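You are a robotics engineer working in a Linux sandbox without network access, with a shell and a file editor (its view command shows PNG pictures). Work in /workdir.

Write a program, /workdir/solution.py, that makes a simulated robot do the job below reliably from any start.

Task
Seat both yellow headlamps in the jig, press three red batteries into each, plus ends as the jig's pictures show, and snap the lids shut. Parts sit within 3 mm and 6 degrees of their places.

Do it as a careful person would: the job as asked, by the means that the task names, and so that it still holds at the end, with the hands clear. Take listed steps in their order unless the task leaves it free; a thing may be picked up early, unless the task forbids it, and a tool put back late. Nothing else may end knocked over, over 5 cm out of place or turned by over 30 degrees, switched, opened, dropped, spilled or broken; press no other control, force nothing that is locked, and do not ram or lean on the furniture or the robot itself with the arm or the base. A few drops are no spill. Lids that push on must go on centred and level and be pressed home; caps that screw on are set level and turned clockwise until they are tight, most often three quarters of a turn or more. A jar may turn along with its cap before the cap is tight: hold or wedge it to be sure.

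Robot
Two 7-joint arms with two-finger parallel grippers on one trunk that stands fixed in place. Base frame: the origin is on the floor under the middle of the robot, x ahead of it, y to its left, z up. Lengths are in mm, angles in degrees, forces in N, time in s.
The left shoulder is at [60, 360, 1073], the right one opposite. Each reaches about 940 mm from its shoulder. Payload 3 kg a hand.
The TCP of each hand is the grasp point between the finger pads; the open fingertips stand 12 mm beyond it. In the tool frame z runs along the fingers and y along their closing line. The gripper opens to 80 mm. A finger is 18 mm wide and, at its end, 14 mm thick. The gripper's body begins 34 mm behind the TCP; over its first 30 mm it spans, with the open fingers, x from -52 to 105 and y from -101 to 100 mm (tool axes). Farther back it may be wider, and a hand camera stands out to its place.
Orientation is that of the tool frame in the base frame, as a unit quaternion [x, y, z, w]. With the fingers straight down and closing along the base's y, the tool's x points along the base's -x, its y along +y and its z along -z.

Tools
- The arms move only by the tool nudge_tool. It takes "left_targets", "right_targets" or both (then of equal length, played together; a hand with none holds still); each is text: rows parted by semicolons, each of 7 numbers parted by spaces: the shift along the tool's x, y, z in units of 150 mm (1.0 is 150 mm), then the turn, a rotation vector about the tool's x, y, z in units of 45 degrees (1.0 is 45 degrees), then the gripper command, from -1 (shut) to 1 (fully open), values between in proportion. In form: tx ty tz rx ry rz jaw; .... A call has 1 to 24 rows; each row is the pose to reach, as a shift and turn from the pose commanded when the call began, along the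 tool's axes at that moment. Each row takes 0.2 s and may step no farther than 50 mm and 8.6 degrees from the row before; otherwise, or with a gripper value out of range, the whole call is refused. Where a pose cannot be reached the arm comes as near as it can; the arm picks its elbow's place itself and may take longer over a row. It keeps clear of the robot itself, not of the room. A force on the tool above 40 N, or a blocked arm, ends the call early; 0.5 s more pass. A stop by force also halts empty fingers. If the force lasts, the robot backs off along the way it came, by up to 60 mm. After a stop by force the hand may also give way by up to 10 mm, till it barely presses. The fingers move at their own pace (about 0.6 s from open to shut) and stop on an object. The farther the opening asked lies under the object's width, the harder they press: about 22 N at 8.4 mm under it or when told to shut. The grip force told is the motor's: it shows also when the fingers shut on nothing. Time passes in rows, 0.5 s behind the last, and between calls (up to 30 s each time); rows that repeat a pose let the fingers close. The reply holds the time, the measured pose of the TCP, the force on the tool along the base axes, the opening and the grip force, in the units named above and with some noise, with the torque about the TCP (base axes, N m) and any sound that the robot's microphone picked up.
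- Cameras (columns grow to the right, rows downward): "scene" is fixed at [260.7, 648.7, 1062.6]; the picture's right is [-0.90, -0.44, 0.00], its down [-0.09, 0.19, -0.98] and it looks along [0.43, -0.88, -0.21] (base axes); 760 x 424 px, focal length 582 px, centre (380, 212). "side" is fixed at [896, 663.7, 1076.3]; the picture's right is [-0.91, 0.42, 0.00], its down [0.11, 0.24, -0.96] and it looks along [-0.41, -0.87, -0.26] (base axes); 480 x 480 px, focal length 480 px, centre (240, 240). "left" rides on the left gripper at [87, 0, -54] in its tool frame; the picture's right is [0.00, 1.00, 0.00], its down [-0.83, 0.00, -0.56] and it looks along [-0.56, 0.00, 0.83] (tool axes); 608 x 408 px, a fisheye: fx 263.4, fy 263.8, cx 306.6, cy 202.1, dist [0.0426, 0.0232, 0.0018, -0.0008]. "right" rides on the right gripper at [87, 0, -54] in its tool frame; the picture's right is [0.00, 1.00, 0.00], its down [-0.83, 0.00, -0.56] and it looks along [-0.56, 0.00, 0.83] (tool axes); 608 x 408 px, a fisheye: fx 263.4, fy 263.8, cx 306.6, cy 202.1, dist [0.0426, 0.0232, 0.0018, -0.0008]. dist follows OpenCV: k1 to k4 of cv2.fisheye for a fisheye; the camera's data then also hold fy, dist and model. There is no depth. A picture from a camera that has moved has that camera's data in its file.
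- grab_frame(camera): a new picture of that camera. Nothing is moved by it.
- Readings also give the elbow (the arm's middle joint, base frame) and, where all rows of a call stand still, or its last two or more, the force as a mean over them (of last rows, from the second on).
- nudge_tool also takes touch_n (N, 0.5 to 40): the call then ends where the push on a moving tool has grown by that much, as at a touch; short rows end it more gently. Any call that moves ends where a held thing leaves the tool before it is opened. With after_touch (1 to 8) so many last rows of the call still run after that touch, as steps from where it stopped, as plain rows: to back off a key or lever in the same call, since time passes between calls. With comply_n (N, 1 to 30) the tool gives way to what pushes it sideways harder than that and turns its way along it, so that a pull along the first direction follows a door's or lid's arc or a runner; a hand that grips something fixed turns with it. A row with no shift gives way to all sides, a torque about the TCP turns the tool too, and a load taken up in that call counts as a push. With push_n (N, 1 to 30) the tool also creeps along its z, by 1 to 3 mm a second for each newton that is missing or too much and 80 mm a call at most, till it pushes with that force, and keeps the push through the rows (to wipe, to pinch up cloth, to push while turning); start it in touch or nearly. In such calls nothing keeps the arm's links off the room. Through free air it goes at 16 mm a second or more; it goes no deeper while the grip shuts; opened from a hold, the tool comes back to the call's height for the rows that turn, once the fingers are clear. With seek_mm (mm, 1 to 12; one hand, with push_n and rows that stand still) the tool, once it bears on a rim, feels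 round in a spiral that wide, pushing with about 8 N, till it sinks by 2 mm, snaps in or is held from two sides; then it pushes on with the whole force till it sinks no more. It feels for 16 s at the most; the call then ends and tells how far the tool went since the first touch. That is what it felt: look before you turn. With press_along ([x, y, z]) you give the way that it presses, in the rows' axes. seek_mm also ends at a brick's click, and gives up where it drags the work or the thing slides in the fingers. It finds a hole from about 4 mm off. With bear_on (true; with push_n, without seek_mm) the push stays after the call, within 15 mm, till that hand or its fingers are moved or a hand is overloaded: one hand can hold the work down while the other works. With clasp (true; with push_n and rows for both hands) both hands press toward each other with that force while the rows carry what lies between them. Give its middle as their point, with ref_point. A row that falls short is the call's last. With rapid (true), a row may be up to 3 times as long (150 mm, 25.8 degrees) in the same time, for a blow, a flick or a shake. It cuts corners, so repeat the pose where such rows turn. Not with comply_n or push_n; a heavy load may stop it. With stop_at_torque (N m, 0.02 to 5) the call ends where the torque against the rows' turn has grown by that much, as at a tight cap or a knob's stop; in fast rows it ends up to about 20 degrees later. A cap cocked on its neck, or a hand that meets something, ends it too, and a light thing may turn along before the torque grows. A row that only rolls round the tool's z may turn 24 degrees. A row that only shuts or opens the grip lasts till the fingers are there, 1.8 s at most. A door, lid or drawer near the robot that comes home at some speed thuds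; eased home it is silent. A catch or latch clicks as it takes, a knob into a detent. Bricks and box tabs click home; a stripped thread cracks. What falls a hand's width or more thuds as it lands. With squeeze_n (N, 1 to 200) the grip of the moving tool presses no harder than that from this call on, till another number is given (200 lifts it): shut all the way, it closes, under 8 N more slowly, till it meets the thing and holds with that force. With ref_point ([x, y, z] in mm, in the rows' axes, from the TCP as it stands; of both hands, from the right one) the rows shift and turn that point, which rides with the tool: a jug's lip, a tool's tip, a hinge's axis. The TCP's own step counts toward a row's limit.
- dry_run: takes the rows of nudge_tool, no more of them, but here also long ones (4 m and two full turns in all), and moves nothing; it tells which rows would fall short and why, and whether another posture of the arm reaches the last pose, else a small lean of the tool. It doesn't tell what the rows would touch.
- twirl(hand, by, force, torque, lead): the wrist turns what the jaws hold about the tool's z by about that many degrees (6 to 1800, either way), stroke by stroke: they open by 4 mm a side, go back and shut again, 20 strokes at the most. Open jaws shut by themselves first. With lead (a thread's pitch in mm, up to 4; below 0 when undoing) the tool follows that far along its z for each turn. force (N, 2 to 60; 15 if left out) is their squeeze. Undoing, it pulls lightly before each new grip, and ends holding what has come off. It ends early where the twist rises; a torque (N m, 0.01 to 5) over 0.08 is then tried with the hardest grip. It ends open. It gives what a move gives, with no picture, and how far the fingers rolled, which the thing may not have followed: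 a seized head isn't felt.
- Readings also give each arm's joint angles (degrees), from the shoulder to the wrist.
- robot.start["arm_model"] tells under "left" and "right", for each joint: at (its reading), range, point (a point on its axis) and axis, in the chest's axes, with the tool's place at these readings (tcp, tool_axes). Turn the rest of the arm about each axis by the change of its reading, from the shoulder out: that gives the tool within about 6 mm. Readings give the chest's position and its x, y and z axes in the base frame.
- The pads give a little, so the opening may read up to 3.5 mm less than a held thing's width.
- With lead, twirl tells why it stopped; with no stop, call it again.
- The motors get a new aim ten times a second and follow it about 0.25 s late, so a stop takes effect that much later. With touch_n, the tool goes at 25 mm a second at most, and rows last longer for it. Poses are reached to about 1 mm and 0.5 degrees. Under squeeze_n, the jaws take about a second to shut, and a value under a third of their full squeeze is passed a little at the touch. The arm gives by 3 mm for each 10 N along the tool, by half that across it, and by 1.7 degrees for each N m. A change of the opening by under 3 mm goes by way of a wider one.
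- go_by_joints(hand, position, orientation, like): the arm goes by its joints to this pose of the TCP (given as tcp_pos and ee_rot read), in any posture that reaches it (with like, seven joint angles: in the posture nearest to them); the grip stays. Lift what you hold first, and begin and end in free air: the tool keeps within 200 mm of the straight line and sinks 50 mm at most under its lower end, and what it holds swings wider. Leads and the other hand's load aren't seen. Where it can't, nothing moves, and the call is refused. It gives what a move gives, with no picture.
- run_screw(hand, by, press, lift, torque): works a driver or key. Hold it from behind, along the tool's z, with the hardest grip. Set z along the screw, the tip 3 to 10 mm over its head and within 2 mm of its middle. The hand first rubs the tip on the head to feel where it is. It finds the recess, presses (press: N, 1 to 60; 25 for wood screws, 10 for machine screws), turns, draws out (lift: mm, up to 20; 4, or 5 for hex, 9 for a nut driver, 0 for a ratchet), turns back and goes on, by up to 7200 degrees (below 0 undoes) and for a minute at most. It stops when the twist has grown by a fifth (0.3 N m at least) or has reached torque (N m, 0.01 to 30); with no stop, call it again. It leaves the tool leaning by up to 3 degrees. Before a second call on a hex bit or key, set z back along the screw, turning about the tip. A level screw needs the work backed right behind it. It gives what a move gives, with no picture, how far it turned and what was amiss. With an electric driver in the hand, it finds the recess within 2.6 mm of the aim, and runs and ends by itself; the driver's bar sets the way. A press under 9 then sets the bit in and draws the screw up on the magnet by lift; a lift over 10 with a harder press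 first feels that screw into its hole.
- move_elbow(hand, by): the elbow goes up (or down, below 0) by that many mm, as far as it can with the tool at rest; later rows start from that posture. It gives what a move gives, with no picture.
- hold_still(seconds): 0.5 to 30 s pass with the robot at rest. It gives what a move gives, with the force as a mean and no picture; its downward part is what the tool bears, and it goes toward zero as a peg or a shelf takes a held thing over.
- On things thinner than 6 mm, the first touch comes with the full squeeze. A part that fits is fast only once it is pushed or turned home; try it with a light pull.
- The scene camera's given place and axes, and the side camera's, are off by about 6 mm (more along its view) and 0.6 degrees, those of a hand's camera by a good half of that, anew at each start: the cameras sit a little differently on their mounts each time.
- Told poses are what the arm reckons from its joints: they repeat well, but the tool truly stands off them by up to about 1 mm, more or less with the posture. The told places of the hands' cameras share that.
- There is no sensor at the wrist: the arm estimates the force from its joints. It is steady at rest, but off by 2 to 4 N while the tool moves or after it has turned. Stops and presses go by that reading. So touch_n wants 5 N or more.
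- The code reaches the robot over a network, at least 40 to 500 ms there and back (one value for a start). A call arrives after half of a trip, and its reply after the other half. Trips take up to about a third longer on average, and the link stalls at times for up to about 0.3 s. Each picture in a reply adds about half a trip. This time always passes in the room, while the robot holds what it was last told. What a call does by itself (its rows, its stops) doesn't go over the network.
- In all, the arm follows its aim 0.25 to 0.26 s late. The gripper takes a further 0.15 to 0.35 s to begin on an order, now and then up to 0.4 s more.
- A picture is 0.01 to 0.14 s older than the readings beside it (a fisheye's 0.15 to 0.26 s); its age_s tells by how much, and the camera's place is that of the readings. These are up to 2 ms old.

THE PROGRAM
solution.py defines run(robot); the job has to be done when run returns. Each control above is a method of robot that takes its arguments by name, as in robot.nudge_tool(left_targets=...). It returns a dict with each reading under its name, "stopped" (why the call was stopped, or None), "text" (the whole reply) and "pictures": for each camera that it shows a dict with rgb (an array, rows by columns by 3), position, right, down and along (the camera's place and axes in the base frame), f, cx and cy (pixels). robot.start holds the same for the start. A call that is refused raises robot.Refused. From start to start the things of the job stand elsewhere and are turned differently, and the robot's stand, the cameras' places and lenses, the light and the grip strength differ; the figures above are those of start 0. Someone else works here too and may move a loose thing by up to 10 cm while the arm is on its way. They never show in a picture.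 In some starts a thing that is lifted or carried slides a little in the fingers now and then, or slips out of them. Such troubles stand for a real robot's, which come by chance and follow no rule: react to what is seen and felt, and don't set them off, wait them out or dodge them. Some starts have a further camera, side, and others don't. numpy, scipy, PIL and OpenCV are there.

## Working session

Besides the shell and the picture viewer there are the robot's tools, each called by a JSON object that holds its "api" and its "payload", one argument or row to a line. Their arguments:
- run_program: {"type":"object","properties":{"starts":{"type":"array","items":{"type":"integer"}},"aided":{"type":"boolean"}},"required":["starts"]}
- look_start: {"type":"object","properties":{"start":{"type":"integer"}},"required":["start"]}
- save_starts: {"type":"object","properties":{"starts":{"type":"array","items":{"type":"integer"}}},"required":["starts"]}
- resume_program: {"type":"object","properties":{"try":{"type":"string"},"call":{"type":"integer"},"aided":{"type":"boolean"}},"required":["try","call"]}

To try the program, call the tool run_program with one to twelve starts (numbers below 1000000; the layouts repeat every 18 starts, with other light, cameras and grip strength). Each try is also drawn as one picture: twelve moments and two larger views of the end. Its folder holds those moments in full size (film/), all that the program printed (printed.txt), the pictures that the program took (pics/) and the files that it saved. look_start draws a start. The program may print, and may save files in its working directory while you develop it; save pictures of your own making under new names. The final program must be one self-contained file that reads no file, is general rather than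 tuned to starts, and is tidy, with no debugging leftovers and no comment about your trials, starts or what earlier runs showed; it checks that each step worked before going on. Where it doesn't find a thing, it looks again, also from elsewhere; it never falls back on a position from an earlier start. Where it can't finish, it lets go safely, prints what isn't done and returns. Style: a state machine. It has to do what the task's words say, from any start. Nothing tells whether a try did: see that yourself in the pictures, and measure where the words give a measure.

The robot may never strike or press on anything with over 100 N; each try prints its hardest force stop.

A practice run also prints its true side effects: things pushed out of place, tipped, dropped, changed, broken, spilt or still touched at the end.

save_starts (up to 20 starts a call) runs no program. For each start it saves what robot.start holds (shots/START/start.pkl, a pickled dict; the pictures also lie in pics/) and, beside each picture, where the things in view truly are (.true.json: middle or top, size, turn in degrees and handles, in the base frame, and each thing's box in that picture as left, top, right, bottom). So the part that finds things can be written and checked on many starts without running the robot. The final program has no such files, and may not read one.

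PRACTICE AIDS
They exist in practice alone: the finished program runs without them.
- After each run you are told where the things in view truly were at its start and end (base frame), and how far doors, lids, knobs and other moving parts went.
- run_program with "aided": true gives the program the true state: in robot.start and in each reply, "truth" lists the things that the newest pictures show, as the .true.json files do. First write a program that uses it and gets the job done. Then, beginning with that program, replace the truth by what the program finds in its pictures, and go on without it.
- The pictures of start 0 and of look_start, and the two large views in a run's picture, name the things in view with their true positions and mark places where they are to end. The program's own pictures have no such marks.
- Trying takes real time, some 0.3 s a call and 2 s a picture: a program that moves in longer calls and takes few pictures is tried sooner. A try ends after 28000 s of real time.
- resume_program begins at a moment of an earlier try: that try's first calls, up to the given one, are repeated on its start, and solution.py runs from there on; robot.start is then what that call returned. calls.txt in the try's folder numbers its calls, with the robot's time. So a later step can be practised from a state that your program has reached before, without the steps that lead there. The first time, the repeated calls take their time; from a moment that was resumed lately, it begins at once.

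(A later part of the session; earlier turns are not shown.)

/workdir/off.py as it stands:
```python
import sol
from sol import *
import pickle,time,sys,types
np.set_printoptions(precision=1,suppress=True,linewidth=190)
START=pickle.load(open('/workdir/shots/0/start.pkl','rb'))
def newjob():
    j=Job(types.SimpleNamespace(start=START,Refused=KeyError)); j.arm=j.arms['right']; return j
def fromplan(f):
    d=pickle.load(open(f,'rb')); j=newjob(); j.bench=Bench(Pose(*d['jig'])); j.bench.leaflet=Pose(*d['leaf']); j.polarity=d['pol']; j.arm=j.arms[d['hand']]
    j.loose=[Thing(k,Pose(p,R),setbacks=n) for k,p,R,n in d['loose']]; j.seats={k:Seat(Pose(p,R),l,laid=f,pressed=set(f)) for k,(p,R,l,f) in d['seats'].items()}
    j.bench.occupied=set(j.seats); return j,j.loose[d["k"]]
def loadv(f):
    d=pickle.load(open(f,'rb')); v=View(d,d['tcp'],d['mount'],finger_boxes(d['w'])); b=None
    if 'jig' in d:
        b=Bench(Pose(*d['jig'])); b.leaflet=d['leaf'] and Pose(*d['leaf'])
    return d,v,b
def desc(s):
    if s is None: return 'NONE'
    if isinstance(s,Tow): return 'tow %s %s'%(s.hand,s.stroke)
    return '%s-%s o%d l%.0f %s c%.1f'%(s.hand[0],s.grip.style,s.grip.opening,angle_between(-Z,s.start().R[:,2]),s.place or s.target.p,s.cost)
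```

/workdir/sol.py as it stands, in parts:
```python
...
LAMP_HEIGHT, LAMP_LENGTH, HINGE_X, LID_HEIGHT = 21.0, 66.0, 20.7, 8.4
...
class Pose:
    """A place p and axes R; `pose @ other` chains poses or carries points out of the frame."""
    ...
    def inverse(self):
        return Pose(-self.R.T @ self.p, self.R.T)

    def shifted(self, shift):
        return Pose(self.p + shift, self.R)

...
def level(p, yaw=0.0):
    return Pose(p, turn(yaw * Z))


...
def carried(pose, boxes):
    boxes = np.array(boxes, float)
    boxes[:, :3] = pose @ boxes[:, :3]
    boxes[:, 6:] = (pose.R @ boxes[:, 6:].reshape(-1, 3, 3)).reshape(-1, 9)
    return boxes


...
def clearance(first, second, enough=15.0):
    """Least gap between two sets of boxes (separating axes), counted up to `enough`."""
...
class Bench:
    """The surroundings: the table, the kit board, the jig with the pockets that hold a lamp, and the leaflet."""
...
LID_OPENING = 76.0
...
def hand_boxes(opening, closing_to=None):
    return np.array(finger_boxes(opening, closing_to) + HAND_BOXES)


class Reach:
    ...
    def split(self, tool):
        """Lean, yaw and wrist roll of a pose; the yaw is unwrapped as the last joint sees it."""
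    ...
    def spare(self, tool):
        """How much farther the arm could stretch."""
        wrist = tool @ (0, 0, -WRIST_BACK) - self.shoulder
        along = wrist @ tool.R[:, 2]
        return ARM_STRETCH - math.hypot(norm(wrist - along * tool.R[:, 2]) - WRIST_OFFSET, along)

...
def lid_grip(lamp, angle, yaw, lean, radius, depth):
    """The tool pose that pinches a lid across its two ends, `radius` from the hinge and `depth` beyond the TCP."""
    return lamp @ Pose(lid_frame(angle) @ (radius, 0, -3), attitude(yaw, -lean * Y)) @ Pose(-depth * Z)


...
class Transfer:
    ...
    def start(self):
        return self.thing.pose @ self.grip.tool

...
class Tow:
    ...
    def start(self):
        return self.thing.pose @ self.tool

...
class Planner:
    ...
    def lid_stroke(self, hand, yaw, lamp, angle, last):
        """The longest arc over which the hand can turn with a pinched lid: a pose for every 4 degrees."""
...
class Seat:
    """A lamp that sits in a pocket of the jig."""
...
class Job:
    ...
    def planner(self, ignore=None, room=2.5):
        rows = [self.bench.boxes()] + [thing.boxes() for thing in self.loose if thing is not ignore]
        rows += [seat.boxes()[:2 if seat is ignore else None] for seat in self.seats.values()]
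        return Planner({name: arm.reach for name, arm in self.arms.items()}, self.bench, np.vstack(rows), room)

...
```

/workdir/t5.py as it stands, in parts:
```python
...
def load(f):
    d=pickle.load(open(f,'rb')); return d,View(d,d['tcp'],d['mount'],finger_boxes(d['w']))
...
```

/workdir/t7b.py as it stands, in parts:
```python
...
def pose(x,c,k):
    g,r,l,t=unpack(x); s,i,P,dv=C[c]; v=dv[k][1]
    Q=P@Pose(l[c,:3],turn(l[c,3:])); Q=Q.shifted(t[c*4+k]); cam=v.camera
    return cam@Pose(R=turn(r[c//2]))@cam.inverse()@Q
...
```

{"api": "run_program", "payload": {
  "starts": [25365,28824,30769,32426,34335,50414]
}}

```text
start 25365: the program ran to its end; ended at 551 s after 256 calls; force stops 0; side effects: none; picture: runs/037_start25365/film.png
truly, at the start (base frame, mm): winter headlamp middle [615.0, -13.0, 760.0], turned -111.0 degrees; lithium battery middle [640.0, -243.0, 756.0], turned -40.0 degrees; lithium battery middle [702.0, -244.0, 756.0], turned 179.0 degrees; lithium battery middle [582.0, -188.0, 745.0], turned 90.0 degrees; winter headlamp middle [732.0, 278.0, 756.0], turned -89.0 degrees; lithium battery middle [693.0, -285.0, 745.0], turned -12.0 degrees; lithium battery middle [754.0, -298.0, 745.0], turned -66.0 degrees; lithium battery middle [596.0, -114.0, 745.0], turned -86.0 degrees; winter headlamp lid middle [690.0, 278.0, 762.0], turned to 180.0 degrees (shut 0.0, open 180.0); headlamp button middle [634.0, -21.0, 766.0], slid to -0.0 (shut 0.0, open 2.0); winter headlamp lid middle [577.0, 3.0, 753.0], turned to 179.9 degrees (shut 0.0, open 180.0); lamp jig middle [718.0, 20.0, 762.0], turned -90.0 degrees; lamp kit board middle [725.0, 0.0, 751.0], turned -90.0 degrees
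truly, at the end (base frame, mm): winter headlamp middle [735.0, -29.0, 777.0], turned 89.0 degrees; lithium battery middle [736.0, 71.0, 782.0], turned -90.0 degrees; lithium battery middle [723.0, -28.0, 782.0], turned 89.0 degrees; lithium battery middle [747.0, -28.0, 782.0], turned 90.0 degrees; winter headlamp middle [735.0, 71.0, 777.0], turned 90.0 degrees; lithium battery middle [724.0, 72.0, 782.0], turned 90.0 degrees; lithium battery middle [747.0, 72.0, 782.0], turned 90.0 degrees; lithium battery middle [735.0, -30.0, 782.0], turned -91.0 degrees
truly, parts that move: winter headlamp lid turns from 0 (shut) to 180 (open) degrees: 180 at the start, 180 to 180 on the way, 180 at the end; headlamp button slides from 0 (shut) to 2 (open) mm: -0 at the start, -0 to -0 on the way, -0 at the end; winter headlamp lid turns from 0 (shut) to 180 (open) degrees: 179.9 at the start, 179.9 to 179.9 on the way, 179.9 at the end; battery contact spring slides from 0 (shut) to 3 (open) mm: -0 at the start, -0 to 1.6 on the way, 1.4 at the end; winter headlamp lid turns from 0 (shut) to 180 (open) degrees: 179.9 at the start, -0 to 180 on the way, -0 at the end; winter headlamp lid turns from 0 (shut) to 180 (open) degrees: 180 at the start, 180 to 180 on the way, 180 at the end; winter headlamp lid turns from 0 (shut) to 180 (open) degrees: 180 at the start, 180 to 180 on the way, 180 at the end; winter headlamp lid turns from 0 (shut) to 180 (open) degrees: 180 at the start, 180 to 180 on the way, 180 at the end
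A headlamp is seated.
A headlamp is seated.
A battery is pressed in.
A battery is pressed in.
A battery is pressed in.
A battery is pressed in.
A battery is pressed in.
A battery is pressed in.
A lid is snapped shut.
A lid is snapped shut.
Both headlamps are loaded and shut.

start 28824: the program ran to its end; ended at 587 s after 281 calls; force stops 0; side effects: none; picture: runs/037_start28824/film.png
truly, at the start (base frame, mm): winter headlamp middle [777.0, 277.0, 750.0], turned -169.0 degrees; lithium battery middle [586.0, 161.0, 745.0], turned -147.0 degrees; lithium battery middle [591.0, -82.0, 745.0], turned 75.0 degrees; lithium battery middle [819.0, -126.0, 756.0], turned -105.0 degrees; winter headlamp middle [646.0, 286.0, 751.0], turned -119.0 degrees; lithium battery middle [746.0, -297.0, 745.0], turned 158.0 degrees; lithium battery middle [821.0, -262.0, 745.0], turned 9.0 degrees; lithium battery middle [739.0, -230.0, 756.0], turned -103.0 degrees; winter headlamp lid middle [610.0, 306.0, 757.0], turned to 180.0 degrees (shut 0.0, open 180.0); winter headlamp lid middle [769.0, 317.0, 757.0], turned to 180.0 degrees (shut 0.0, open 180.0)
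truly, at the end (base frame, mm): winter headlamp middle [736.0, 70.0, 777.0], turned 90.0 degrees; lithium battery middle [735.0, -30.0, 782.0], turned -90.0 degrees; lithium battery middle [747.0, -29.0, 782.0], turned 90.0 degrees; lithium battery middle [723.0, -29.0, 782.0], turned 90.0 degrees; winter headlamp middle [735.0, -30.0, 777.0], turned 90.0 degrees; lithium battery middle [747.0, 71.0, 782.0], turned 90.0 degrees; lithium battery middle [723.0, 71.0, 782.0], turned 90.0 degrees; lithium battery middle [736.0, 69.0, 782.0], turned -90.0 degrees
truly, parts that move: winter headlamp lid turns from 0 (shut) to 180 (open) degrees: 180 at the start, 180 to 180 on the way, 180 at the end; winter headlamp lid turns from 0 (shut) to 180 (open) degrees: 180 at the start, 180 to 180 on the way, 180 at the end; headlamp button slides from 0 (shut) to 2 (open) mm: -0 at the start, -0 to -0 on the way, -0 at the end; battery contact spring slides from 0 (shut) to 3 (open) mm: -0 at the start, -0 to 1.6 on the way, 1.4 at the end; winter headlamp lid turns from 0 (shut) to 180 (open) degrees: 180 at the start, -0 to 180 on the way, -0 at the end; winter headlamp lid turns from 0 (shut) to 180 (open) degrees: 180 at the start, 180 to 180 on the way, 180 at the end; winter headlamp lid turns from 0 (shut) to 180 (open) degrees: 180 at the start, 180 to 180 on the way, 180 at the end; winter headlamp lid turns from 0 (shut) to 180 (open) degrees: 180 at the start, 180 to 180 on the way, 180 at the end
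A battery is moved to a handier spot.
A headlamp is seated.
A headlamp is seated.
A battery is moved to a handier spot.
A battery is pressed in.
A battery is pressed in.
A battery is pressed in.
A battery is pressed in.
A battery is pressed in.
A battery is pressed in.
A lid is snapped shut.
A lid is snapped shut.
Both headlamps are loaded and shut.

start 30769: the program ran to its end; ended at 465 s after 252 calls; force stops 0; side effects: none; picture: runs/037_start30769/film.png
truly, at the start (base frame, mm): winter headlamp middle [617.0, 80.0, 761.0], turned 46.0 degrees; lithium battery middle [623.0, -74.0, 756.0], turned 25.0 degrees; lithium battery middle [825.0, -304.0, 756.0], turned 75.0 degrees; lithium battery middle [712.0, 56.0, 756.0], turned -33.0 degrees; winter headlamp middle [804.0, 96.0, 761.0], turned 177.0 degrees; lithium battery middle [637.0, -194.0, 756.0], turned -61.0 degrees; lithium battery middle [590.0, -185.0, 745.0], turned 54.0 degrees; lithium battery middle [770.0, -389.0, 745.0], turned -110.0 degrees; battery contact spring middle [633.0, 97.0, 768.0], slid to -0.0 (shut 0.0, open 3.0); headlamp button middle [602.0, 95.0, 760.0], slid to -0.0 (shut 0.0, open 2.0); winter headlamp lid middle [646.0, 51.0, 768.0], turned to 180.0 degrees (shut 0.0, open 180.0); lamp kit board middle [725.0, -100.0, 751.0], turned -90.0 degrees; lamp jig middle [718.0, -80.0, 762.0], turned -90.0 degrees; winter headlamp lid middle [806.0, 137.0, 768.0], turned to 180.0 degrees (shut 0.0, open 180.0); headlamp button middle [803.0, 75.0, 760.0], slid to -0.0 (shut 0.0, open 2.0)
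truly, at the end (base frame, mm): winter headlamp middle [736.0, -129.0, 777.0], turned 90.0 degrees; lithium battery middle [724.0, -30.0, 782.0], turned 89.0 degrees; lithium battery middle [724.0, -128.0, 782.0], turned 90.0 degrees; lithium battery middle [736.0, -32.0, 782.0], turned -91.0 degrees; winter headlamp middle [735.0, -31.0, 777.0], turned 89.0 degrees; lithium battery middle [736.0, -130.0, 782.0], turned -90.0 degrees; lithium battery middle [747.0, -128.0, 782.0], turned 90.0 degrees; lithium battery middle [747.0, -30.0, 782.0], turned 89.0 degrees; battery contact spring middle [724.0, -154.0, 784.0], slid to 1.4 (shut 0.0, open 3.0); headlamp button middle [714.0, -129.0, 776.0], slid to -0.0 (shut 0.0, open 2.0); winter headlamp lid middle [735.0, -129.0, 792.0], turned to -0.0 degrees (shut 0.0, open 180.0); battery contact spring middle [748.0, -154.0, 784.0], slid to 1.4 (shut 0.0, open 3.0)
truly, parts that move: battery contact spring slides from 0 (shut) to 3 (open) mm: -0 at the start, -0 to 1.6 on the way, 1.4 at the end; headlamp button slides from 0 (shut) to 2 (open) mm: -0 at the start, -0 to -0 on the way, -0 at the end; winter headlamp lid turns from 0 (shut) to 180 (open) degrees: 180 at the start, 180 to 180 on the way, 180 at the end; winter headlamp lid turns from 0 (shut) to 180 (open) degrees: 180 at the start, 180 to 180 on the way, 180 at the end; winter headlamp lid turns from 0 (shut) to 180 (open) degrees: 180 at the start, -0 to 180 on the way, -0 at the end; winter headlamp lid turns from 0 (shut) to 180 (open) degrees: 180 at the start, 180 to 180 on the way, 180 at the end; winter headlamp lid turns from 0 (shut) to 180 (open) degrees: 180 at the start, 23.7 to 180 on the way, 23.7 at the end; winter headlamp lid turns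 from 0 (shut) to 180 (open) degrees: 180 at the start, -0 to 180 on the way, -0 at the end
A headlamp is seated.
A headlamp is seated.
A battery is pressed in.
A battery is pressed in.
A battery is pressed in.
A battery is pressed in.
A battery is pressed in.
A battery is moved to a handier spot.
A battery is pressed in.
A lid is snapped shut.
A lid is snapped shut.
Both headlamps are loaded and shut.

start 32426: the program ran to its end; ended at 520 s after 281 calls; force stops 0; side effects: none; picture: runs/037_start32426/film.png
truly, at the start (base frame, mm): winter headlamp middle [654.0, 170.0, 761.0], turned 46.0 degrees; lithium battery middle [560.0, -68.0, 745.0], turned 76.0 degrees; lithium battery middle [584.0, 1.0, 745.0], turned -92.0 degrees; lithium battery middle [604.0, -64.0, 751.0], turned 163.0 degrees; winter headlamp middle [791.0, 193.0, 761.0], turned 24.0 degrees; lithium battery middle [588.0, -115.0, 745.0], turned 20.0 degrees; lithium battery middle [825.0, -296.0, 756.0], turned -179.0 degrees; lithium battery middle [590.0, -178.0, 745.0], turned 72.0 degrees; headlamp button middle [639.0, 185.0, 760.0], slid to -0.0 (shut 0.0, open 2.0); winter headlamp lid middle [684.0, 141.0, 768.0], turned to 180.0 degrees (shut 0.0, open 180.0); lamp jig middle [718.0, -30.0, 762.0], turned -90.0 degrees; lamp kit board middle [725.0, -50.0, 751.0], turned -90.0 degrees; headlamp button middle [782.0, 212.0, 760.0], slid to -0.0 (shut 0.0, open 2.0); winter headlamp lid middle [808.0, 155.0, 768.0], turned to 180.0 degrees (shut 0.0, open 180.0)
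truly, at the end (base frame, mm): winter headlamp middle [736.0, 19.0, 777.0], turned 90.0 degrees; lithium battery middle [748.0, 20.0, 782.0], turned 90.0 degrees; lithium battery middle [724.0, 20.0, 782.0], turned 90.0 degrees; lithium battery middle [736.0, 18.0, 782.0], turned -90.0 degrees; winter headlamp middle [736.0, -81.0, 777.0], turned 90.0 degrees; lithium battery middle [736.0, -81.0, 782.0], turned -90.0 degrees; lithium battery middle [723.0, -80.0, 782.0], turned 90.0 degrees; lithium battery middle [748.0, -80.0, 782.0], turned 89.0 degrees
truly, parts that move: headlamp button slides from 0 (shut) to 2 (open) mm: -0 at the start, -0 to -0 on the way, -0 at the end; winter headlamp lid turns from 0 (shut) to 180 (open) degrees: 180 at the start, 180 to 180 on the way, 180 at the end; winter headlamp lid turns from 0 (shut) to 180 (open) degrees: 180 at the start, 180 to 180 on the way, 180 at the end; battery contact spring slides from 0 (shut) to 3 (open) mm: -0 at the start, -0 to 1.6 on the way, 1.4 at the end; winter headlamp lid turns from 0 (shut) to 180 (open) degrees: 180 at the start, 34.9 to 180 on the way, 34.9 at the end; winter headlamp lid turns from 0 (shut) to 180 (open) degrees: 180 at the start, 180 to 180 on the way, 180 at the end; winter headlamp lid turns from 0 (shut) to 180 (open) degrees: 180 at the start, 180 to 180 on the way, 180 at the end; winter headlamp lid turns from 0 (shut) to 180 (open) degrees: 180 at the start, 180 to 180 on the way, 180 at the end
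A headlamp is seated.
A headlamp is seated.
A battery is moved to a handier spot.
A battery is pressed in.
A battery is pressed in.
A battery is pressed in.
A battery is moved to a handier spot.
A battery is pressed in.
A battery is pressed in.
A battery is pressed in.
A lid is snapped shut.
A lid is snapped shut.
Both headlamps are loaded and shut.

start 34335: the program ran to its end; ended at 553 s after 267 calls; force stops 0; side effects: none; picture: runs/037_start34335/film.png
truly, at the start (base frame, mm): winter headlamp middle [668.0, 274.0, 750.0], turned 63.0 degrees; lithium battery middle [665.0, 77.0, 745.0], turned 48.0 degrees; lithium battery middle [786.0, -158.0, 756.0], turned -32.0 degrees; lithium battery middle [668.0, -176.0, 745.0], turned -67.0 degrees; winter headlamp middle [816.0, 253.0, 761.0], turned 27.0 degrees; lithium battery middle [763.0, -82.0, 756.0], turned 16.0 degrees; lithium battery middle [732.0, -50.0, 756.0], turned 6.0 degrees; lithium battery middle [667.0, -40.0, 745.0], turned 58.0 degrees; headlamp button middle [649.0, 284.0, 749.0], slid to -0.0 (shut 0.0, open 2.0); battery contact spring middle [667.0, 248.0, 757.0], slid to -0.0 (shut 0.0, open 3.0); winter headlamp lid middle [704.0, 255.0, 757.0], turned to 180.0 degrees (shut 0.0, open 180.0); headlamp button middle [806.0, 272.0, 760.0], slid to -0.0 (shut 0.0, open 2.0); winter headlamp lid middle [835.0, 216.0, 768.0], turned to 180.0 degrees (shut 0.0, open 180.0)
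truly, at the end (base frame, mm): winter headlamp middle [835.0, 21.0, 777.0], turned 90.0 degrees; lithium battery middle [824.0, 120.0, 782.0], turned 90.0 degrees; lithium battery middle [823.0, 22.0, 782.0], turned 90.0 degrees; lithium battery middle [847.0, 22.0, 782.0], turned 90.0 degrees; winter headlamp middle [836.0, 119.0, 777.0], turned 90.0 degrees; lithium battery middle [848.0, 120.0, 782.0], turned 90.0 degrees; lithium battery middle [836.0, 118.0, 782.0], turned -90.0 degrees; lithium battery middle [835.0, 21.0, 782.0], turned -90.0 degrees; door middle [200.0, -622.0, 999.0], turned to 0.0 degrees (shut 0.0, open 100.0)
truly, parts that move: headlamp button slides from 0 (shut) to 2 (open) mm: -0 at the start, -0 to -0 on the way, -0 at the end; battery contact spring slides from 0 (shut) to 3 (open) mm: -0 at the start, -0 to 1.6 on the way, 1.4 at the end; winter headlamp lid turns from 0 (shut) to 180 (open) degrees: 180 at the start, 180 to 180 on the way, 180 at the end; winter headlamp lid turns from 0 (shut) to 180 (open) degrees: 180 at the start, 180 to 180 on the way, 180 at the end; door turns from 0 (shut) to 100 (open) degrees: 0 at the start, 0 to 0 on the way, 0 at the end; winter headlamp lid turns from 0 (shut) to 180 (open) degrees: 180 at the start, -0 to 180 on the way, -0 at the end; winter headlamp lid turns from 0 (shut) to 180 (open) degrees: 180 at the start, 180 to 180 on the way, 180 at the end; winter headlamp lid turns from 0 (shut) to 180 (open) degrees: 180 at the start, 180 to 180 on the way, 180 at the end
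A headlamp is seated.
A headlamp is seated.
A battery is pressed in.
A battery is pressed in.
A battery is pressed in.
A battery is pressed in.
A battery is moved to a handier spot.
A battery is pressed in.
A battery is pressed in.
A lid is snapped shut.
Setback in SWING_LID: no arm can turn the lid
A lid is snapped shut.
Both headlamps are loaded and shut.

start 50414: the program ran to its end; ended at 654 s after 283 calls; force stops 0; side effects: none; picture: runs/037_start50414/film.png
truly, at the start (base frame, mm): winter headlamp middle [666.0, 240.0, 761.0], turned -83.0 degrees; lithium battery middle [901.0, -181.0, 745.0], turned 136.0 degrees; lithium battery middle [647.0, -1.0, 745.0], turned 47.0 degrees; lithium battery middle [834.0, 242.0, 756.0], turned -167.0 degrees; winter headlamp middle [646.0, 94.0, 756.0], turned 136.0 degrees; lithium battery middle [790.0, -184.0, 756.0], turned 17.0 degrees; lithium battery middle [843.0, -18.0, 756.0], turned 105.0 degrees; lithium battery middle [688.0, -89.0, 756.0], turned -98.0 degrees; battery contact spring middle [667.0, 217.0, 768.0], slid to -0.0 (shut 0.0, open 3.0); headlamp button middle [687.0, 243.0, 767.0], slid to -0.0 (shut 0.0, open 2.0); winter headlamp lid middle [626.0, 234.0, 752.0], turned to 179.9 degrees (shut 0.0, open 180.0); winter headlamp lid middle [673.0, 124.0, 769.0], turned to 179.9 degrees (shut 0.0, open 180.0); headlamp button middle [632.0, 79.0, 752.0], slid to -0.0 (shut 0.0, open 2.0); lamp jig middle [768.0, 70.0, 762.0], turned -90.0 degrees; lamp kit board middle [775.0, 50.0, 751.0], turned -90.0 degrees
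truly, at the end (base frame, mm): winter headlamp middle [785.0, 20.0, 777.0], turned 90.0 degrees; lithium battery middle [797.0, 21.0, 782.0], turned 90.0 degrees; lithium battery middle [797.0, 121.0, 782.0], turned 91.0 degrees; lithium battery middle [774.0, 121.0, 782.0], turned 91.0 degrees; winter headlamp middle [785.0, 120.0, 777.0], turned 91.0 degrees; lithium battery middle [773.0, 21.0, 782.0], turned 90.0 degrees; lithium battery middle [786.0, 120.0, 782.0], turned -89.0 degrees; lithium battery middle [786.0, 19.0, 782.0], turned -90.0 degrees; door middle [150.0, -622.0, 999.0], turned to 0.0 degrees (shut 0.0, open 100.0)
truly, parts that move: battery contact spring slides from 0 (shut) to 3 (open) mm: -0 at the start, -0 to 1.6 on the way, 1.4 at the end; headlamp button slides from 0 (shut) to 2 (open) mm: -0 at the start, -0 to -0 on the way, -0 at the end; winter headlamp lid turns from 0 (shut) to 180 (open) degrees: 179.9 at the start, 179.8 to 179.9 on the way, 179.8 at the end; winter headlamp lid turns from 0 (shut) to 180 (open) degrees: 179.9 at the start, 179.9 to 180 on the way, 180 at the end; door turns from 0 (shut) to 100 (open) degrees: 0 at the start, 0 to 0 on the way, 0 at the end; winter headlamp lid turns from 0 (shut) to 180 (open) degrees: 179.9 at the start, -0 to 180 on the way, -0 at the end; winter headlamp lid turns from 0 (shut) to 180 (open) degrees: 180 at the start, 180 to 180 on the way, 180 at the end; winter headlamp lid turns from 0 (shut) to 180 (open) degrees: 180 at the start, 180 to 180 on the way, 180 at the end
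A battery is moved to a handier spot.
A headlamp is seated.
A headlamp is seated.
A battery is pressed in.
A battery is pressed in.
A battery is moved to a handier spot.
A battery is pressed in.
A battery is pressed in.
A battery is pressed in.
A battery is moved to a handier spot.
A battery is pressed in.
A lid is snapped shut.
A lid is snapped shut.
Both headlamps are loaded and shut.
```

```bash
cd /workdir && cat loaded.py closeups.py; python loaded.py 037 && cp tmp/m.png tmp/loaded.png; python closeups.py 037; ls -la tmp/m.png tmp/m2.png tmp/loaded.png
```

```text
import sys,glob,cv2,numpy as np,os
t=[]
for r in sorted(glob.glob('runs/%s_*'%sys.argv[1])):
    if len(sys.argv)>2 and r.split('start')[1] not in sys.argv[2:]: continue
    ps=sorted(glob.glob(r+'/pics/*_left.png')+glob.glob(r+'/pics/*_right.png'))
    p=ps[-5]
    im=cv2.imread(p); c=im[20:200,86:526]; c=cv2.resize(c,None,fx=1.5,fy=1.5,interpolation=cv2.INTER_CUBIC)
    cv2.putText(c,r.split('_')[1]+' '+os.path.basename(p),(3,14),0,.5,(0,0,255),2); t.append(c)
while len(t)%2: t.append(np.zeros_like(t[0]))
cv2.imwrite('tmp/m.png',np.vstack([np.hstack(t[k:k+2]) for k in range(0,len(t),2)]))
import sys,glob,cv2,numpy as np,os
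rows=[]
for r in sorted(glob.glob('runs/%s_*'%sys.argv[1])):
    if len(sys.argv)>2 and r.split('start')[1] not in sys.argv[2:]: continue
    ps=sorted(glob.glob(r+'/pics/*_left.png')+glob.glob(r+'/pics/*_right.png'))
    sel=[ps[-5],ps[-3],ps[-1]]
    t=[]
    for p,w in zip(sel,(300,300,300)):
        im=cv2.imread(p); c=cv2.getRectSubPix(im,(w,w*2//3),(306,202)); c=cv2.resize(c,(420,280),interpolation=cv2.INTER_CUBIC)
        cv2.putText(c,r.split('_')[1]+' '+os.path.basename(p),(3,14),0,.5,(0,0,255),2); t.append(c)
    rows.append(np.hstack(t))
cv2.imwrite('tmp/m.png',np.vstack(rows[:3])); 
if len(rows)>3: cv2.imwrite('tmp/m2.png',np.vstack(rows[3:6]))
-rw-r--r-- 1 agent agent 1560110 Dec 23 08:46 tmp/loaded.png
-rw-r--r-- 1 agent agent 1383095 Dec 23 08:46 tmp/m.png
-rw-r--r-- 1 agent agent 1393967 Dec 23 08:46 tmp/m2.png
```

View /workdir/tmp/loaded.png

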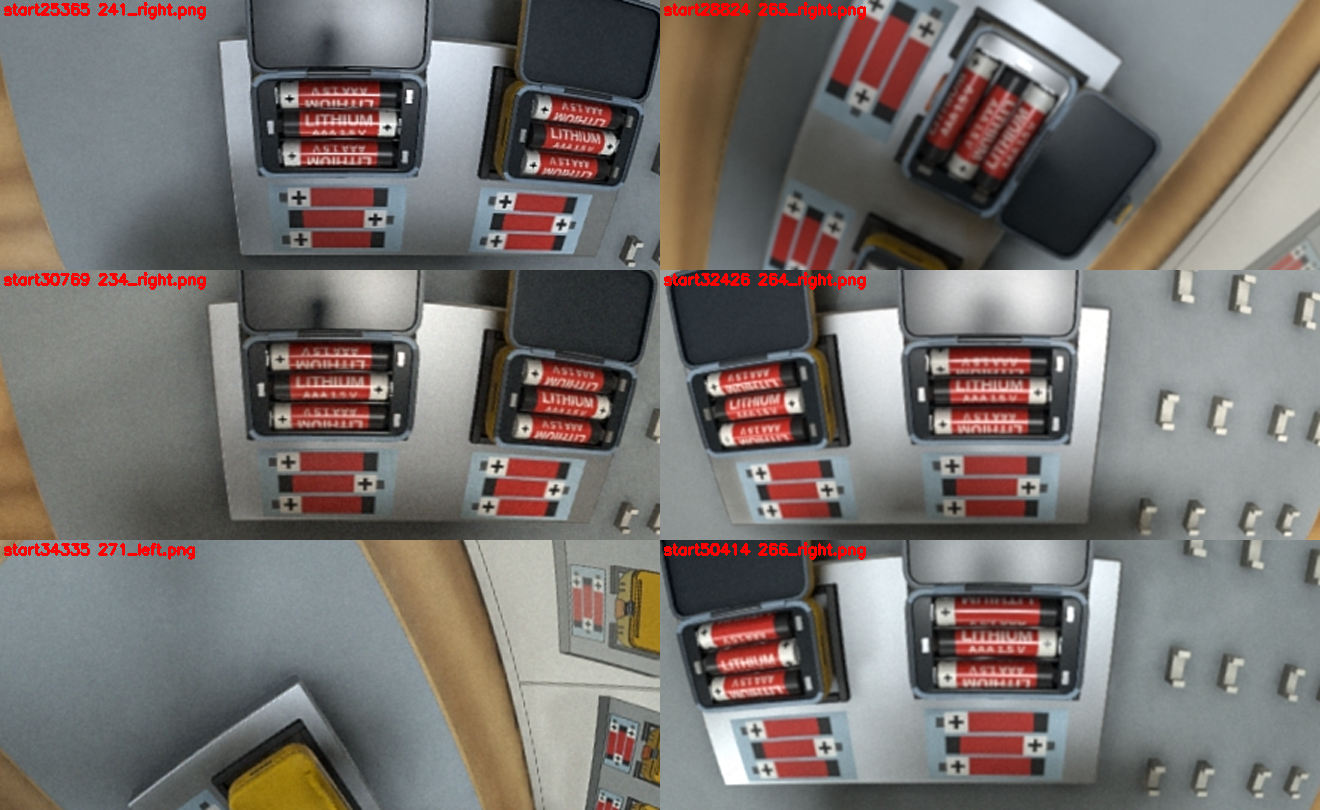

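View /workdir/tmp/m.png

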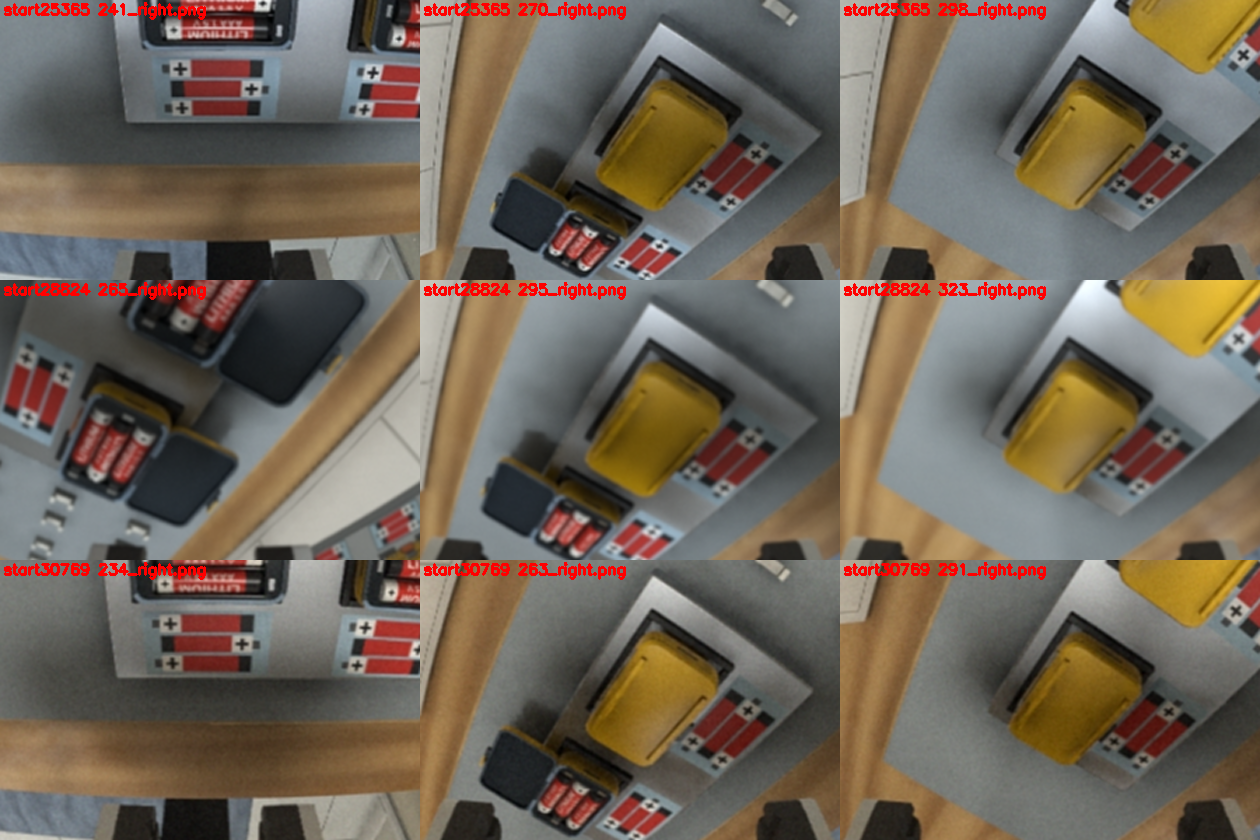

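```bash
cd /workdir && cat > sheet.py <<'EOF'
"""Per start: last picture with open lids, and the last look at each shut lid (picked by the calls' kinds)."""
import sys,glob,cv2,numpy as np,os
rows=[]
for r in sorted(glob.glob('runs/%s_*'%sys.argv[1])):
    if len(sys.argv)>2 and r.split('start')[1] not in sys.argv[2:]: continue
    ps=sorted(glob.glob(r+'/pics/*_left.png')+glob.glob(r+'/pics/*_right.png'))
    n=[int(os.path.basename(p)[:3]) for p in ps]
    gaps=[k for k in range(1,len(ps)) if n[k]-n[k-1]>=15][-2:]
    sel=[ps[gaps[0]-1],ps[gaps[0]+1],ps[-1]]
    t=[]
    for k,p in enumerate(sel):
        im=cv2.imread(p)
        c=cv2.resize(im[10:290,66:546],(480,280),interpolation=cv2.INTER_CUBIC) if k==0 else cv2.resize(cv2.getRectSubPix(im,(240,200),(306,202)),(336,280),interpolation=cv2.INTER_CUBIC)
        cv2.putText(c,r.split('_')[1]+' '+os.path.basename(p),(3,14),0,.5,(0,0,255),2); t.append(c)
    rows.append(np.hstack(t))
for k in range(0,len(rows),6): cv2.imwrite('tmp/s%d.png'%(k//6),np.vstack(rows[k:k+6]))
EOF
python sheet.py 037 32426 34335 50414; tail -75 runs/037_start34335/calls.txt | awk '{printf "%s:%s ", $1, substr($4,1,1)}'; ls runs/037_start34335/pics | grep png | tail -12 | tr '\n' ' '
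```

```text
193:n 194:n 195:n 196:g 197:n 198:n 199:n 200:n 201:n 202:g 203:n 204:g 205:n 206:n 207:n 208:n 209:n 210:n 211:n 212:n 213:n 214:n 215:n 216:n 217:n 218:n 219:n 220:n 221:n 222:n 223:n 224:n 225:g 226:n 227:n 228:n 229:n 230:n 231:g 232:n 233:g 234:n 235:g 236:n 237:n 238:n 239:n 240:n 241:n 242:n 243:n 244:n 245:n 246:n 247:n 248:n 249:n 250:n 251:n 252:n 253:n 254:n 255:n 256:n 257:n 258:n 259:g 260:n 261:n 262:n 263:n 264:n 265:g 266:n 267:g 213_right.png 216_right.png 218_right.png 226_right.png 232_right.png 239_right.png 264_left.png 271_left.png 273_left.png 275_left.png 301_left.png 307_left.png 
```

View /workdir/tmp/s0.png

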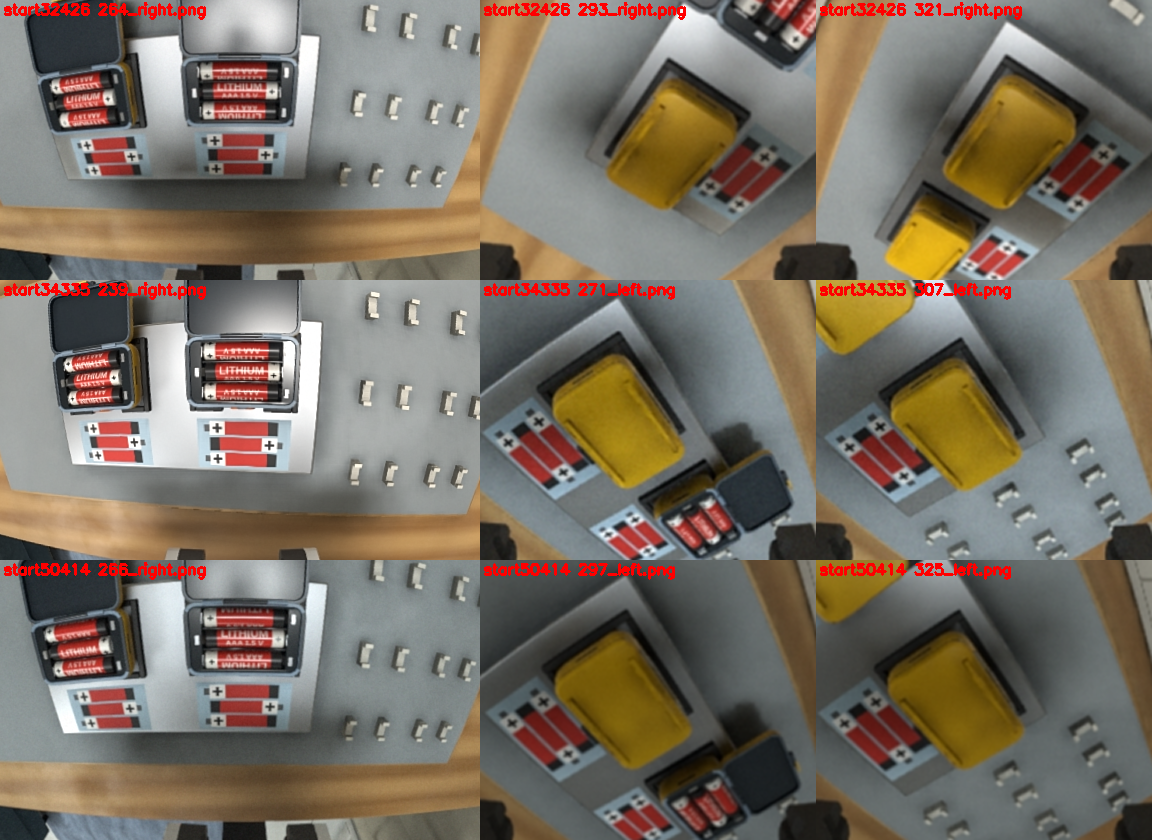

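```bash
cd /workdir && cat > t48.py <<'EOF'
from off import *
L=pickle.load(open('tmp/layouts.pkl','rb')); C=pickle.load(open('tmp/leaflets.pkl','rb'))
TRUE_LEAF={0:(952,-63,-91),2:(1023,-96,-92),14:(1004,70,-93),17:(944,29,-89)}
for s in range(18):
    tj=np.array([t for t in L[s] if t['name']=='lamp jig'][0]['centre'])*[1,1,0]+[0,0,767]
    if tj[0]<800: continue
    j=newjob(); j.bench=Bench(Pose(tj)); j.bench.leaflet=Pose(np.r_[C[s][2][0][:2],744],C[s][2][1])@Pose((-4,0,0))
    if s in TRUE_LEAF: x,y,a=TRUE_LEAF[s]; j.bench.leaflet=level((x,y,740),a+90)@Pose((-100.5,0,4))
    print(s,tj,'leaf',j.bench.leaflet.p)
    for pocket in (0,1):
      for other in (180,0):
        out=[]
        for dx in (-2,0,2,4,6):
            j.seats={k:Seat(j.bench.pocket(k).shifted(dx*X),180. if k==pocket else other) for k in (0,1)}
            seat=j.seats[pocket]; pl=j.planner(ignore=seat)
            out.append([len(pl.lid_stroke(h,y,seat.pose,180,32)) for h in j.arms for y in (180,0)])
        print('   ',pocket,other,out)
EOF
python t48.py; python -c "
from off import *
j=newjob()
for a in j.arms.values(): print(a.reach.shoulder)
import pickle
print(pickle.load(open('shots/9/start.pkl','rb'))['chest position'])"
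```

```text
9 [818.  70. 767.] leaf [968.3  30.5 744. ]
    0 180 [[8, 3, 0, 0], [7, 1, 0, 0], [7, 1, 0, 0], [7, 1, 0, 0], [5, 0, 0, 0]]
    0 0 [[4, 3, 0, 0], [5, 1, 0, 0], [5, 1, 0, 0], [5, 1, 0, 0], [3, 0, 0, 0]]
    1 180 [[11, 6, 0, 0], [11, 5, 0, 0], [11, 5, 0, 0], [11, 5, 0, 0], [11, 5, 0, 0]]
    1 0 [[11, 6, 0, 0], [11, 5, 0, 0], [11, 5, 0, 0], [11, 5, 0, 0], [11, 5, 0, 0]]
[  60.2  359.9 1073. ]
[  60.2 -360.1 1073. ]
[-0.0, 0.1, 1072.9]
```

```bash
cd /workdir && cat > t49.py <<'EOF'
from off import *
C=pickle.load(open('tmp/leaflets.pkl','rb'))
j=newjob(); j.bench=Bench(Pose((817.5,70,767))); j.bench.leaflet=Pose(np.r_[C[9][2][0][:2],744],C[9][2][1])@Pose((-4,0,0))
j.seats={k:Seat(j.bench.pocket(k).shifted(1*X),180. if k==0 else 0) for k in (0,1)}
seat=j.seats[0]; pl=j.planner(ignore=seat); body=hand_boxes(LID_OPENING,LAMP_LENGTH)
for hand in ('left',):
  for yaw in (180,0):
    for pinch in ((28,0),(22,5),(17,6),(12,7)):
      for angle in (180,164):
        print(hand,yaw,pinch,angle,' '.join('%d:%.0f/%.0f'%(lean,pl.reaches[hand].spare(t),clearance(carried(t,body),pl.tight,9)) for lean in range(16,76,4) for t in [lid_grip(seat.pose,angle,yaw,lean,*pinch)]))
EOF
python t49.py; cat > t50.py <<'EOF'
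import json,glob
for f in sorted(glob.glob('/workdir/runs/037_start34335/pics/*.json'))[-6:]:
    d=json.load(open(f)); print(f[-16:],d.get('position'))
EOF
python t50.py
```

```text
left 180 (28, 0) 180 16:-47/9 20:-37/9 24:-29/9 28:-21/8 32:-15/6 36:-9/1 40:-5/-3 44:-2/-7 48:1/-11 52:2/-14 56:3/-16 60:3/-19 64:3/-21 68:3/-21 72:3/-22
left 180 (28, 0) 164 16:-45/9 20:-36/9 24:-27/9 28:-20/9 32:-13/9 36:-7/9 40:-3/4 44:1/-0 48:3/-5 52:5/-9 56:6/-12 60:6/-15 64:6/-17 68:6/-20 72:6/-22
left 180 (22, 5) 180 16:-39/7 20:-29/6 24:-21/4 28:-13/3 32:-6/2 36:-0/2 40:4/2 44:8/1 48:10/-2 52:12/-5 56:13/-8 60:13/-11 64:13/-14 68:13/-17 72:13/-20
left 180 (22, 5) 164 16:-38/9 20:-29/8 24:-20/7 28:-12/7 32:-5/5 36:1/4 40:6/2 44:9/2 48:12/2 52:14/-0 56:15/-3 60:15/-6 64:15/-8 68:15/-11 72:15/-14
left 180 (17, 6) 180 16:-34/5 20:-25/4 24:-16/3 28:-8/2 32:-1/2 36:5/2 40:9/1 44:13/1 48:15/-1 52:17/-4 56:18/-7 60:19/-11 64:19/-14 68:19/-17 72:19/-19
left 180 (17, 6) 164 16:-34/7 20:-24/7 24:-15/7 28:-7/6 32:-0/5 36:6/3 40:10/2 44:14/2 48:17/2 52:18/1 56:19/-3 60:20/-6 64:20/-9 68:20/-12 72:20/-15
left 180 (12, 7) 180 16:-29/1 20:-20/0 24:-11/-0 28:-3/-1 32:4/-1 36:10/-1 40:14/-1 44:18/-1 48:21/-1 52:22/-4 56:23/-7 60:24/-10 64:24/-12 68:24/-13 72:24/-17
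left 180 (12, 7) 164 16:-29/2 20:-19/2 24:-10/2 28:-3/1 32:4/1 36:10/0 40:15/-0 44:19/-1 48:21/-1 52:23/-1 56:24/-3 60:25/-7 64:25/-10 68:25/-12 72:25/-13
left 0 (28, 0) 180 16:-47/9 20:-37/9 24:-29/9 28:-21/8 32:-15/-0 36:-9/-8 40:-5/-15 44:-2/-22 48:1/-29 52:2/-30 56:3/-31 60:3/-28 64:3/-34 68:3/-40 72:3/-41
left 0 (28, 0) 164 16:-45/9 20:-36/9 24:-27/9 28:-20/9 32:-13/8 36:-7/-1 40:-3/-9 44:1/-17 48:3/-24 52:5/-31 56:6/-31 60:6/-30 64:6/-29 68:6/-32 72:6/-38
left 0 (22, 5) 180 16:-39/7 20:-29/6 24:-21/4 28:-13/3 32:-6/2 36:-0/0 40:4/-7 44:8/-13 48:10/-20 52:12/-26 56:13/-28 60:13/-31 64:13/-32 68:13/-38 72:13/-42
left 0 (22, 5) 164 16:-38/9 20:-29/8 24:-20/7 28:-12/7 32:-5/5 36:1/4 40:6/-2 44:9/-9 48:12/-16 52:14/-22 56:15/-26 60:15/-29 64:15/-29 68:15/-32 72:15/-38
left 0 (17, 6) 180 16:-34/5 20:-25/4 24:-16/3 28:-8/2 32:-1/2 36:5/2 40:9/-2 44:13/-9 48:15/-15 52:17/-21 56:18/-28 60:19/-31 64:19/-31 68:19/-38 72:19/-43
left 0 (17, 6) 164 16:-34/7 20:-24/7 24:-15/7 28:-7/6 32:-0/5 36:6/3 40:10/1 44:14/-6 48:17/-12 52:18/-18 56:19/-23 60:20/-30 64:20/-28 68:20/-33 72:20/-39
left 0 (12, 7) 180 16:-29/1 20:-20/0 24:-11/-0 28:-3/-1 32:4/-1 36:10/-1 40:14/-1 44:18/-4 48:21/-12 52:22/-20 56:23/-27 60:24/-32 64:24/-31 68:24/-37 72:24/-43
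left 0 (12, 7) 164 16:-29/2 20:-19/2 24:-10/2 28:-3/1 32:4/1 36:10/0 40:15/-0 44:19/-2 48:21/-8 52:23/-16 56:24/-24 60:25/-31 64:25/-27 68:25/-34 72:25/-40
cs/264_left.json [866.7, 214.4, 937.7]
cs/271_left.json [868.7, 214.2, 937.6]
cs/273_left.json [825.0, 93.0, 983.1]
cs/275_left.json [869.6, 119.8, 935.6]
cs/301_left.json [867.7, 120.3, 935.4]
cs/307_left.json [867.9, 121.0, 935.6]
```

```bash
cd /workdir && cat > t51.py <<'EOF'
from off import *
C=pickle.load(open('tmp/leaflets.pkl','rb'))
rng=np.random.default_rng(0)
def trial(other):
    j=newjob(); j.bench=Bench(level(np.r_[817.5,70,767]+rng.normal(size=3)*1.5,rng.normal()*.5)); j.bench.leaflet=Pose(np.r_[C[9][2][0][:2],744],C[9][2][1])@Pose((-4,0,0))
    j.seats={k:Seat(j.bench.pocket(k)@level(np.r_[rng.normal(size=2)*1.5,0],rng.normal()*.7),180. if k==0 else other) for k in (0,1)}
    seat=j.seats[0]; pl=j.planner(ignore=seat); out=[]; a=180
    while a>38:
        n=len(pl.lid_stroke('left',180,seat.pose,a,32)); out.append(n)
        if n<3: break
        a-=4*(n-1)
    return out,(j.bench.jig.inverse()@seat.pose.p)[:2]-(16.7,-50),seat.pose.p
for other in (0,180):
    R=[trial(other) for _ in range(60)]
    print(other,np.bincount([r[0][0] for r in R]),R[0][0],R[1][0])
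    for r in R:
        if min(r[0])<3: print('  ',r)
EOF
python t51.py
```

```text
0 [ 9  2  4  1 22 22] [0] [4, 6, 11, 11, 10]
   ([0], array([-0.8,  0.5]), array([833.6,  20.4, 789. ]))
   ([0], array([-1.9,  0.6]), array([833.1,  18.9, 788. ]))
   ([0], array([-1.9,  0.9]), array([832.1,  19.9, 787.4]))
   ([0], array([-0. ,  1.6]), array([833.2,  22.2, 788.5]))
   ([0], array([ 0.9, -0.2]), array([836.9,  19.9, 789.4]))
   ([2], array([-0.4,  2.5]), array([830.8,  20.5, 789.6]))
   ([0], array([-0.8,  2. ]), array([833.6,  19.1, 787. ]))
   ([2], array([-1.9, -1.8]), array([832. ,  16.2, 789.8]))
   ([1], array([1.2, 1.3]), array([835.3,  21.1, 789.6]))
   ([2], array([-0. ,  1.2]), array([833. ,  20.4, 786.4]))
   ([2], array([-1.5, -0. ]), array([836.3,  21.4, 786.8]))
   ([0], array([-1.4,  0.8]), array([831.3,  18.8, 789. ]))
   ([0], array([-2. ,  1.4]), array([832.5,  22.5, 785.8]))
   ([1], array([0.2, 2.1]), array([831.3,  21. , 787.7]))
   ([0], array([-1.2,  1.9]), array([833.8,  21.7, 789.6]))
180 [ 0  0  0  0  0  0  1 33 26] [7, 9, 11, 11, 4] [7, 9, 11, 11, 4]
```

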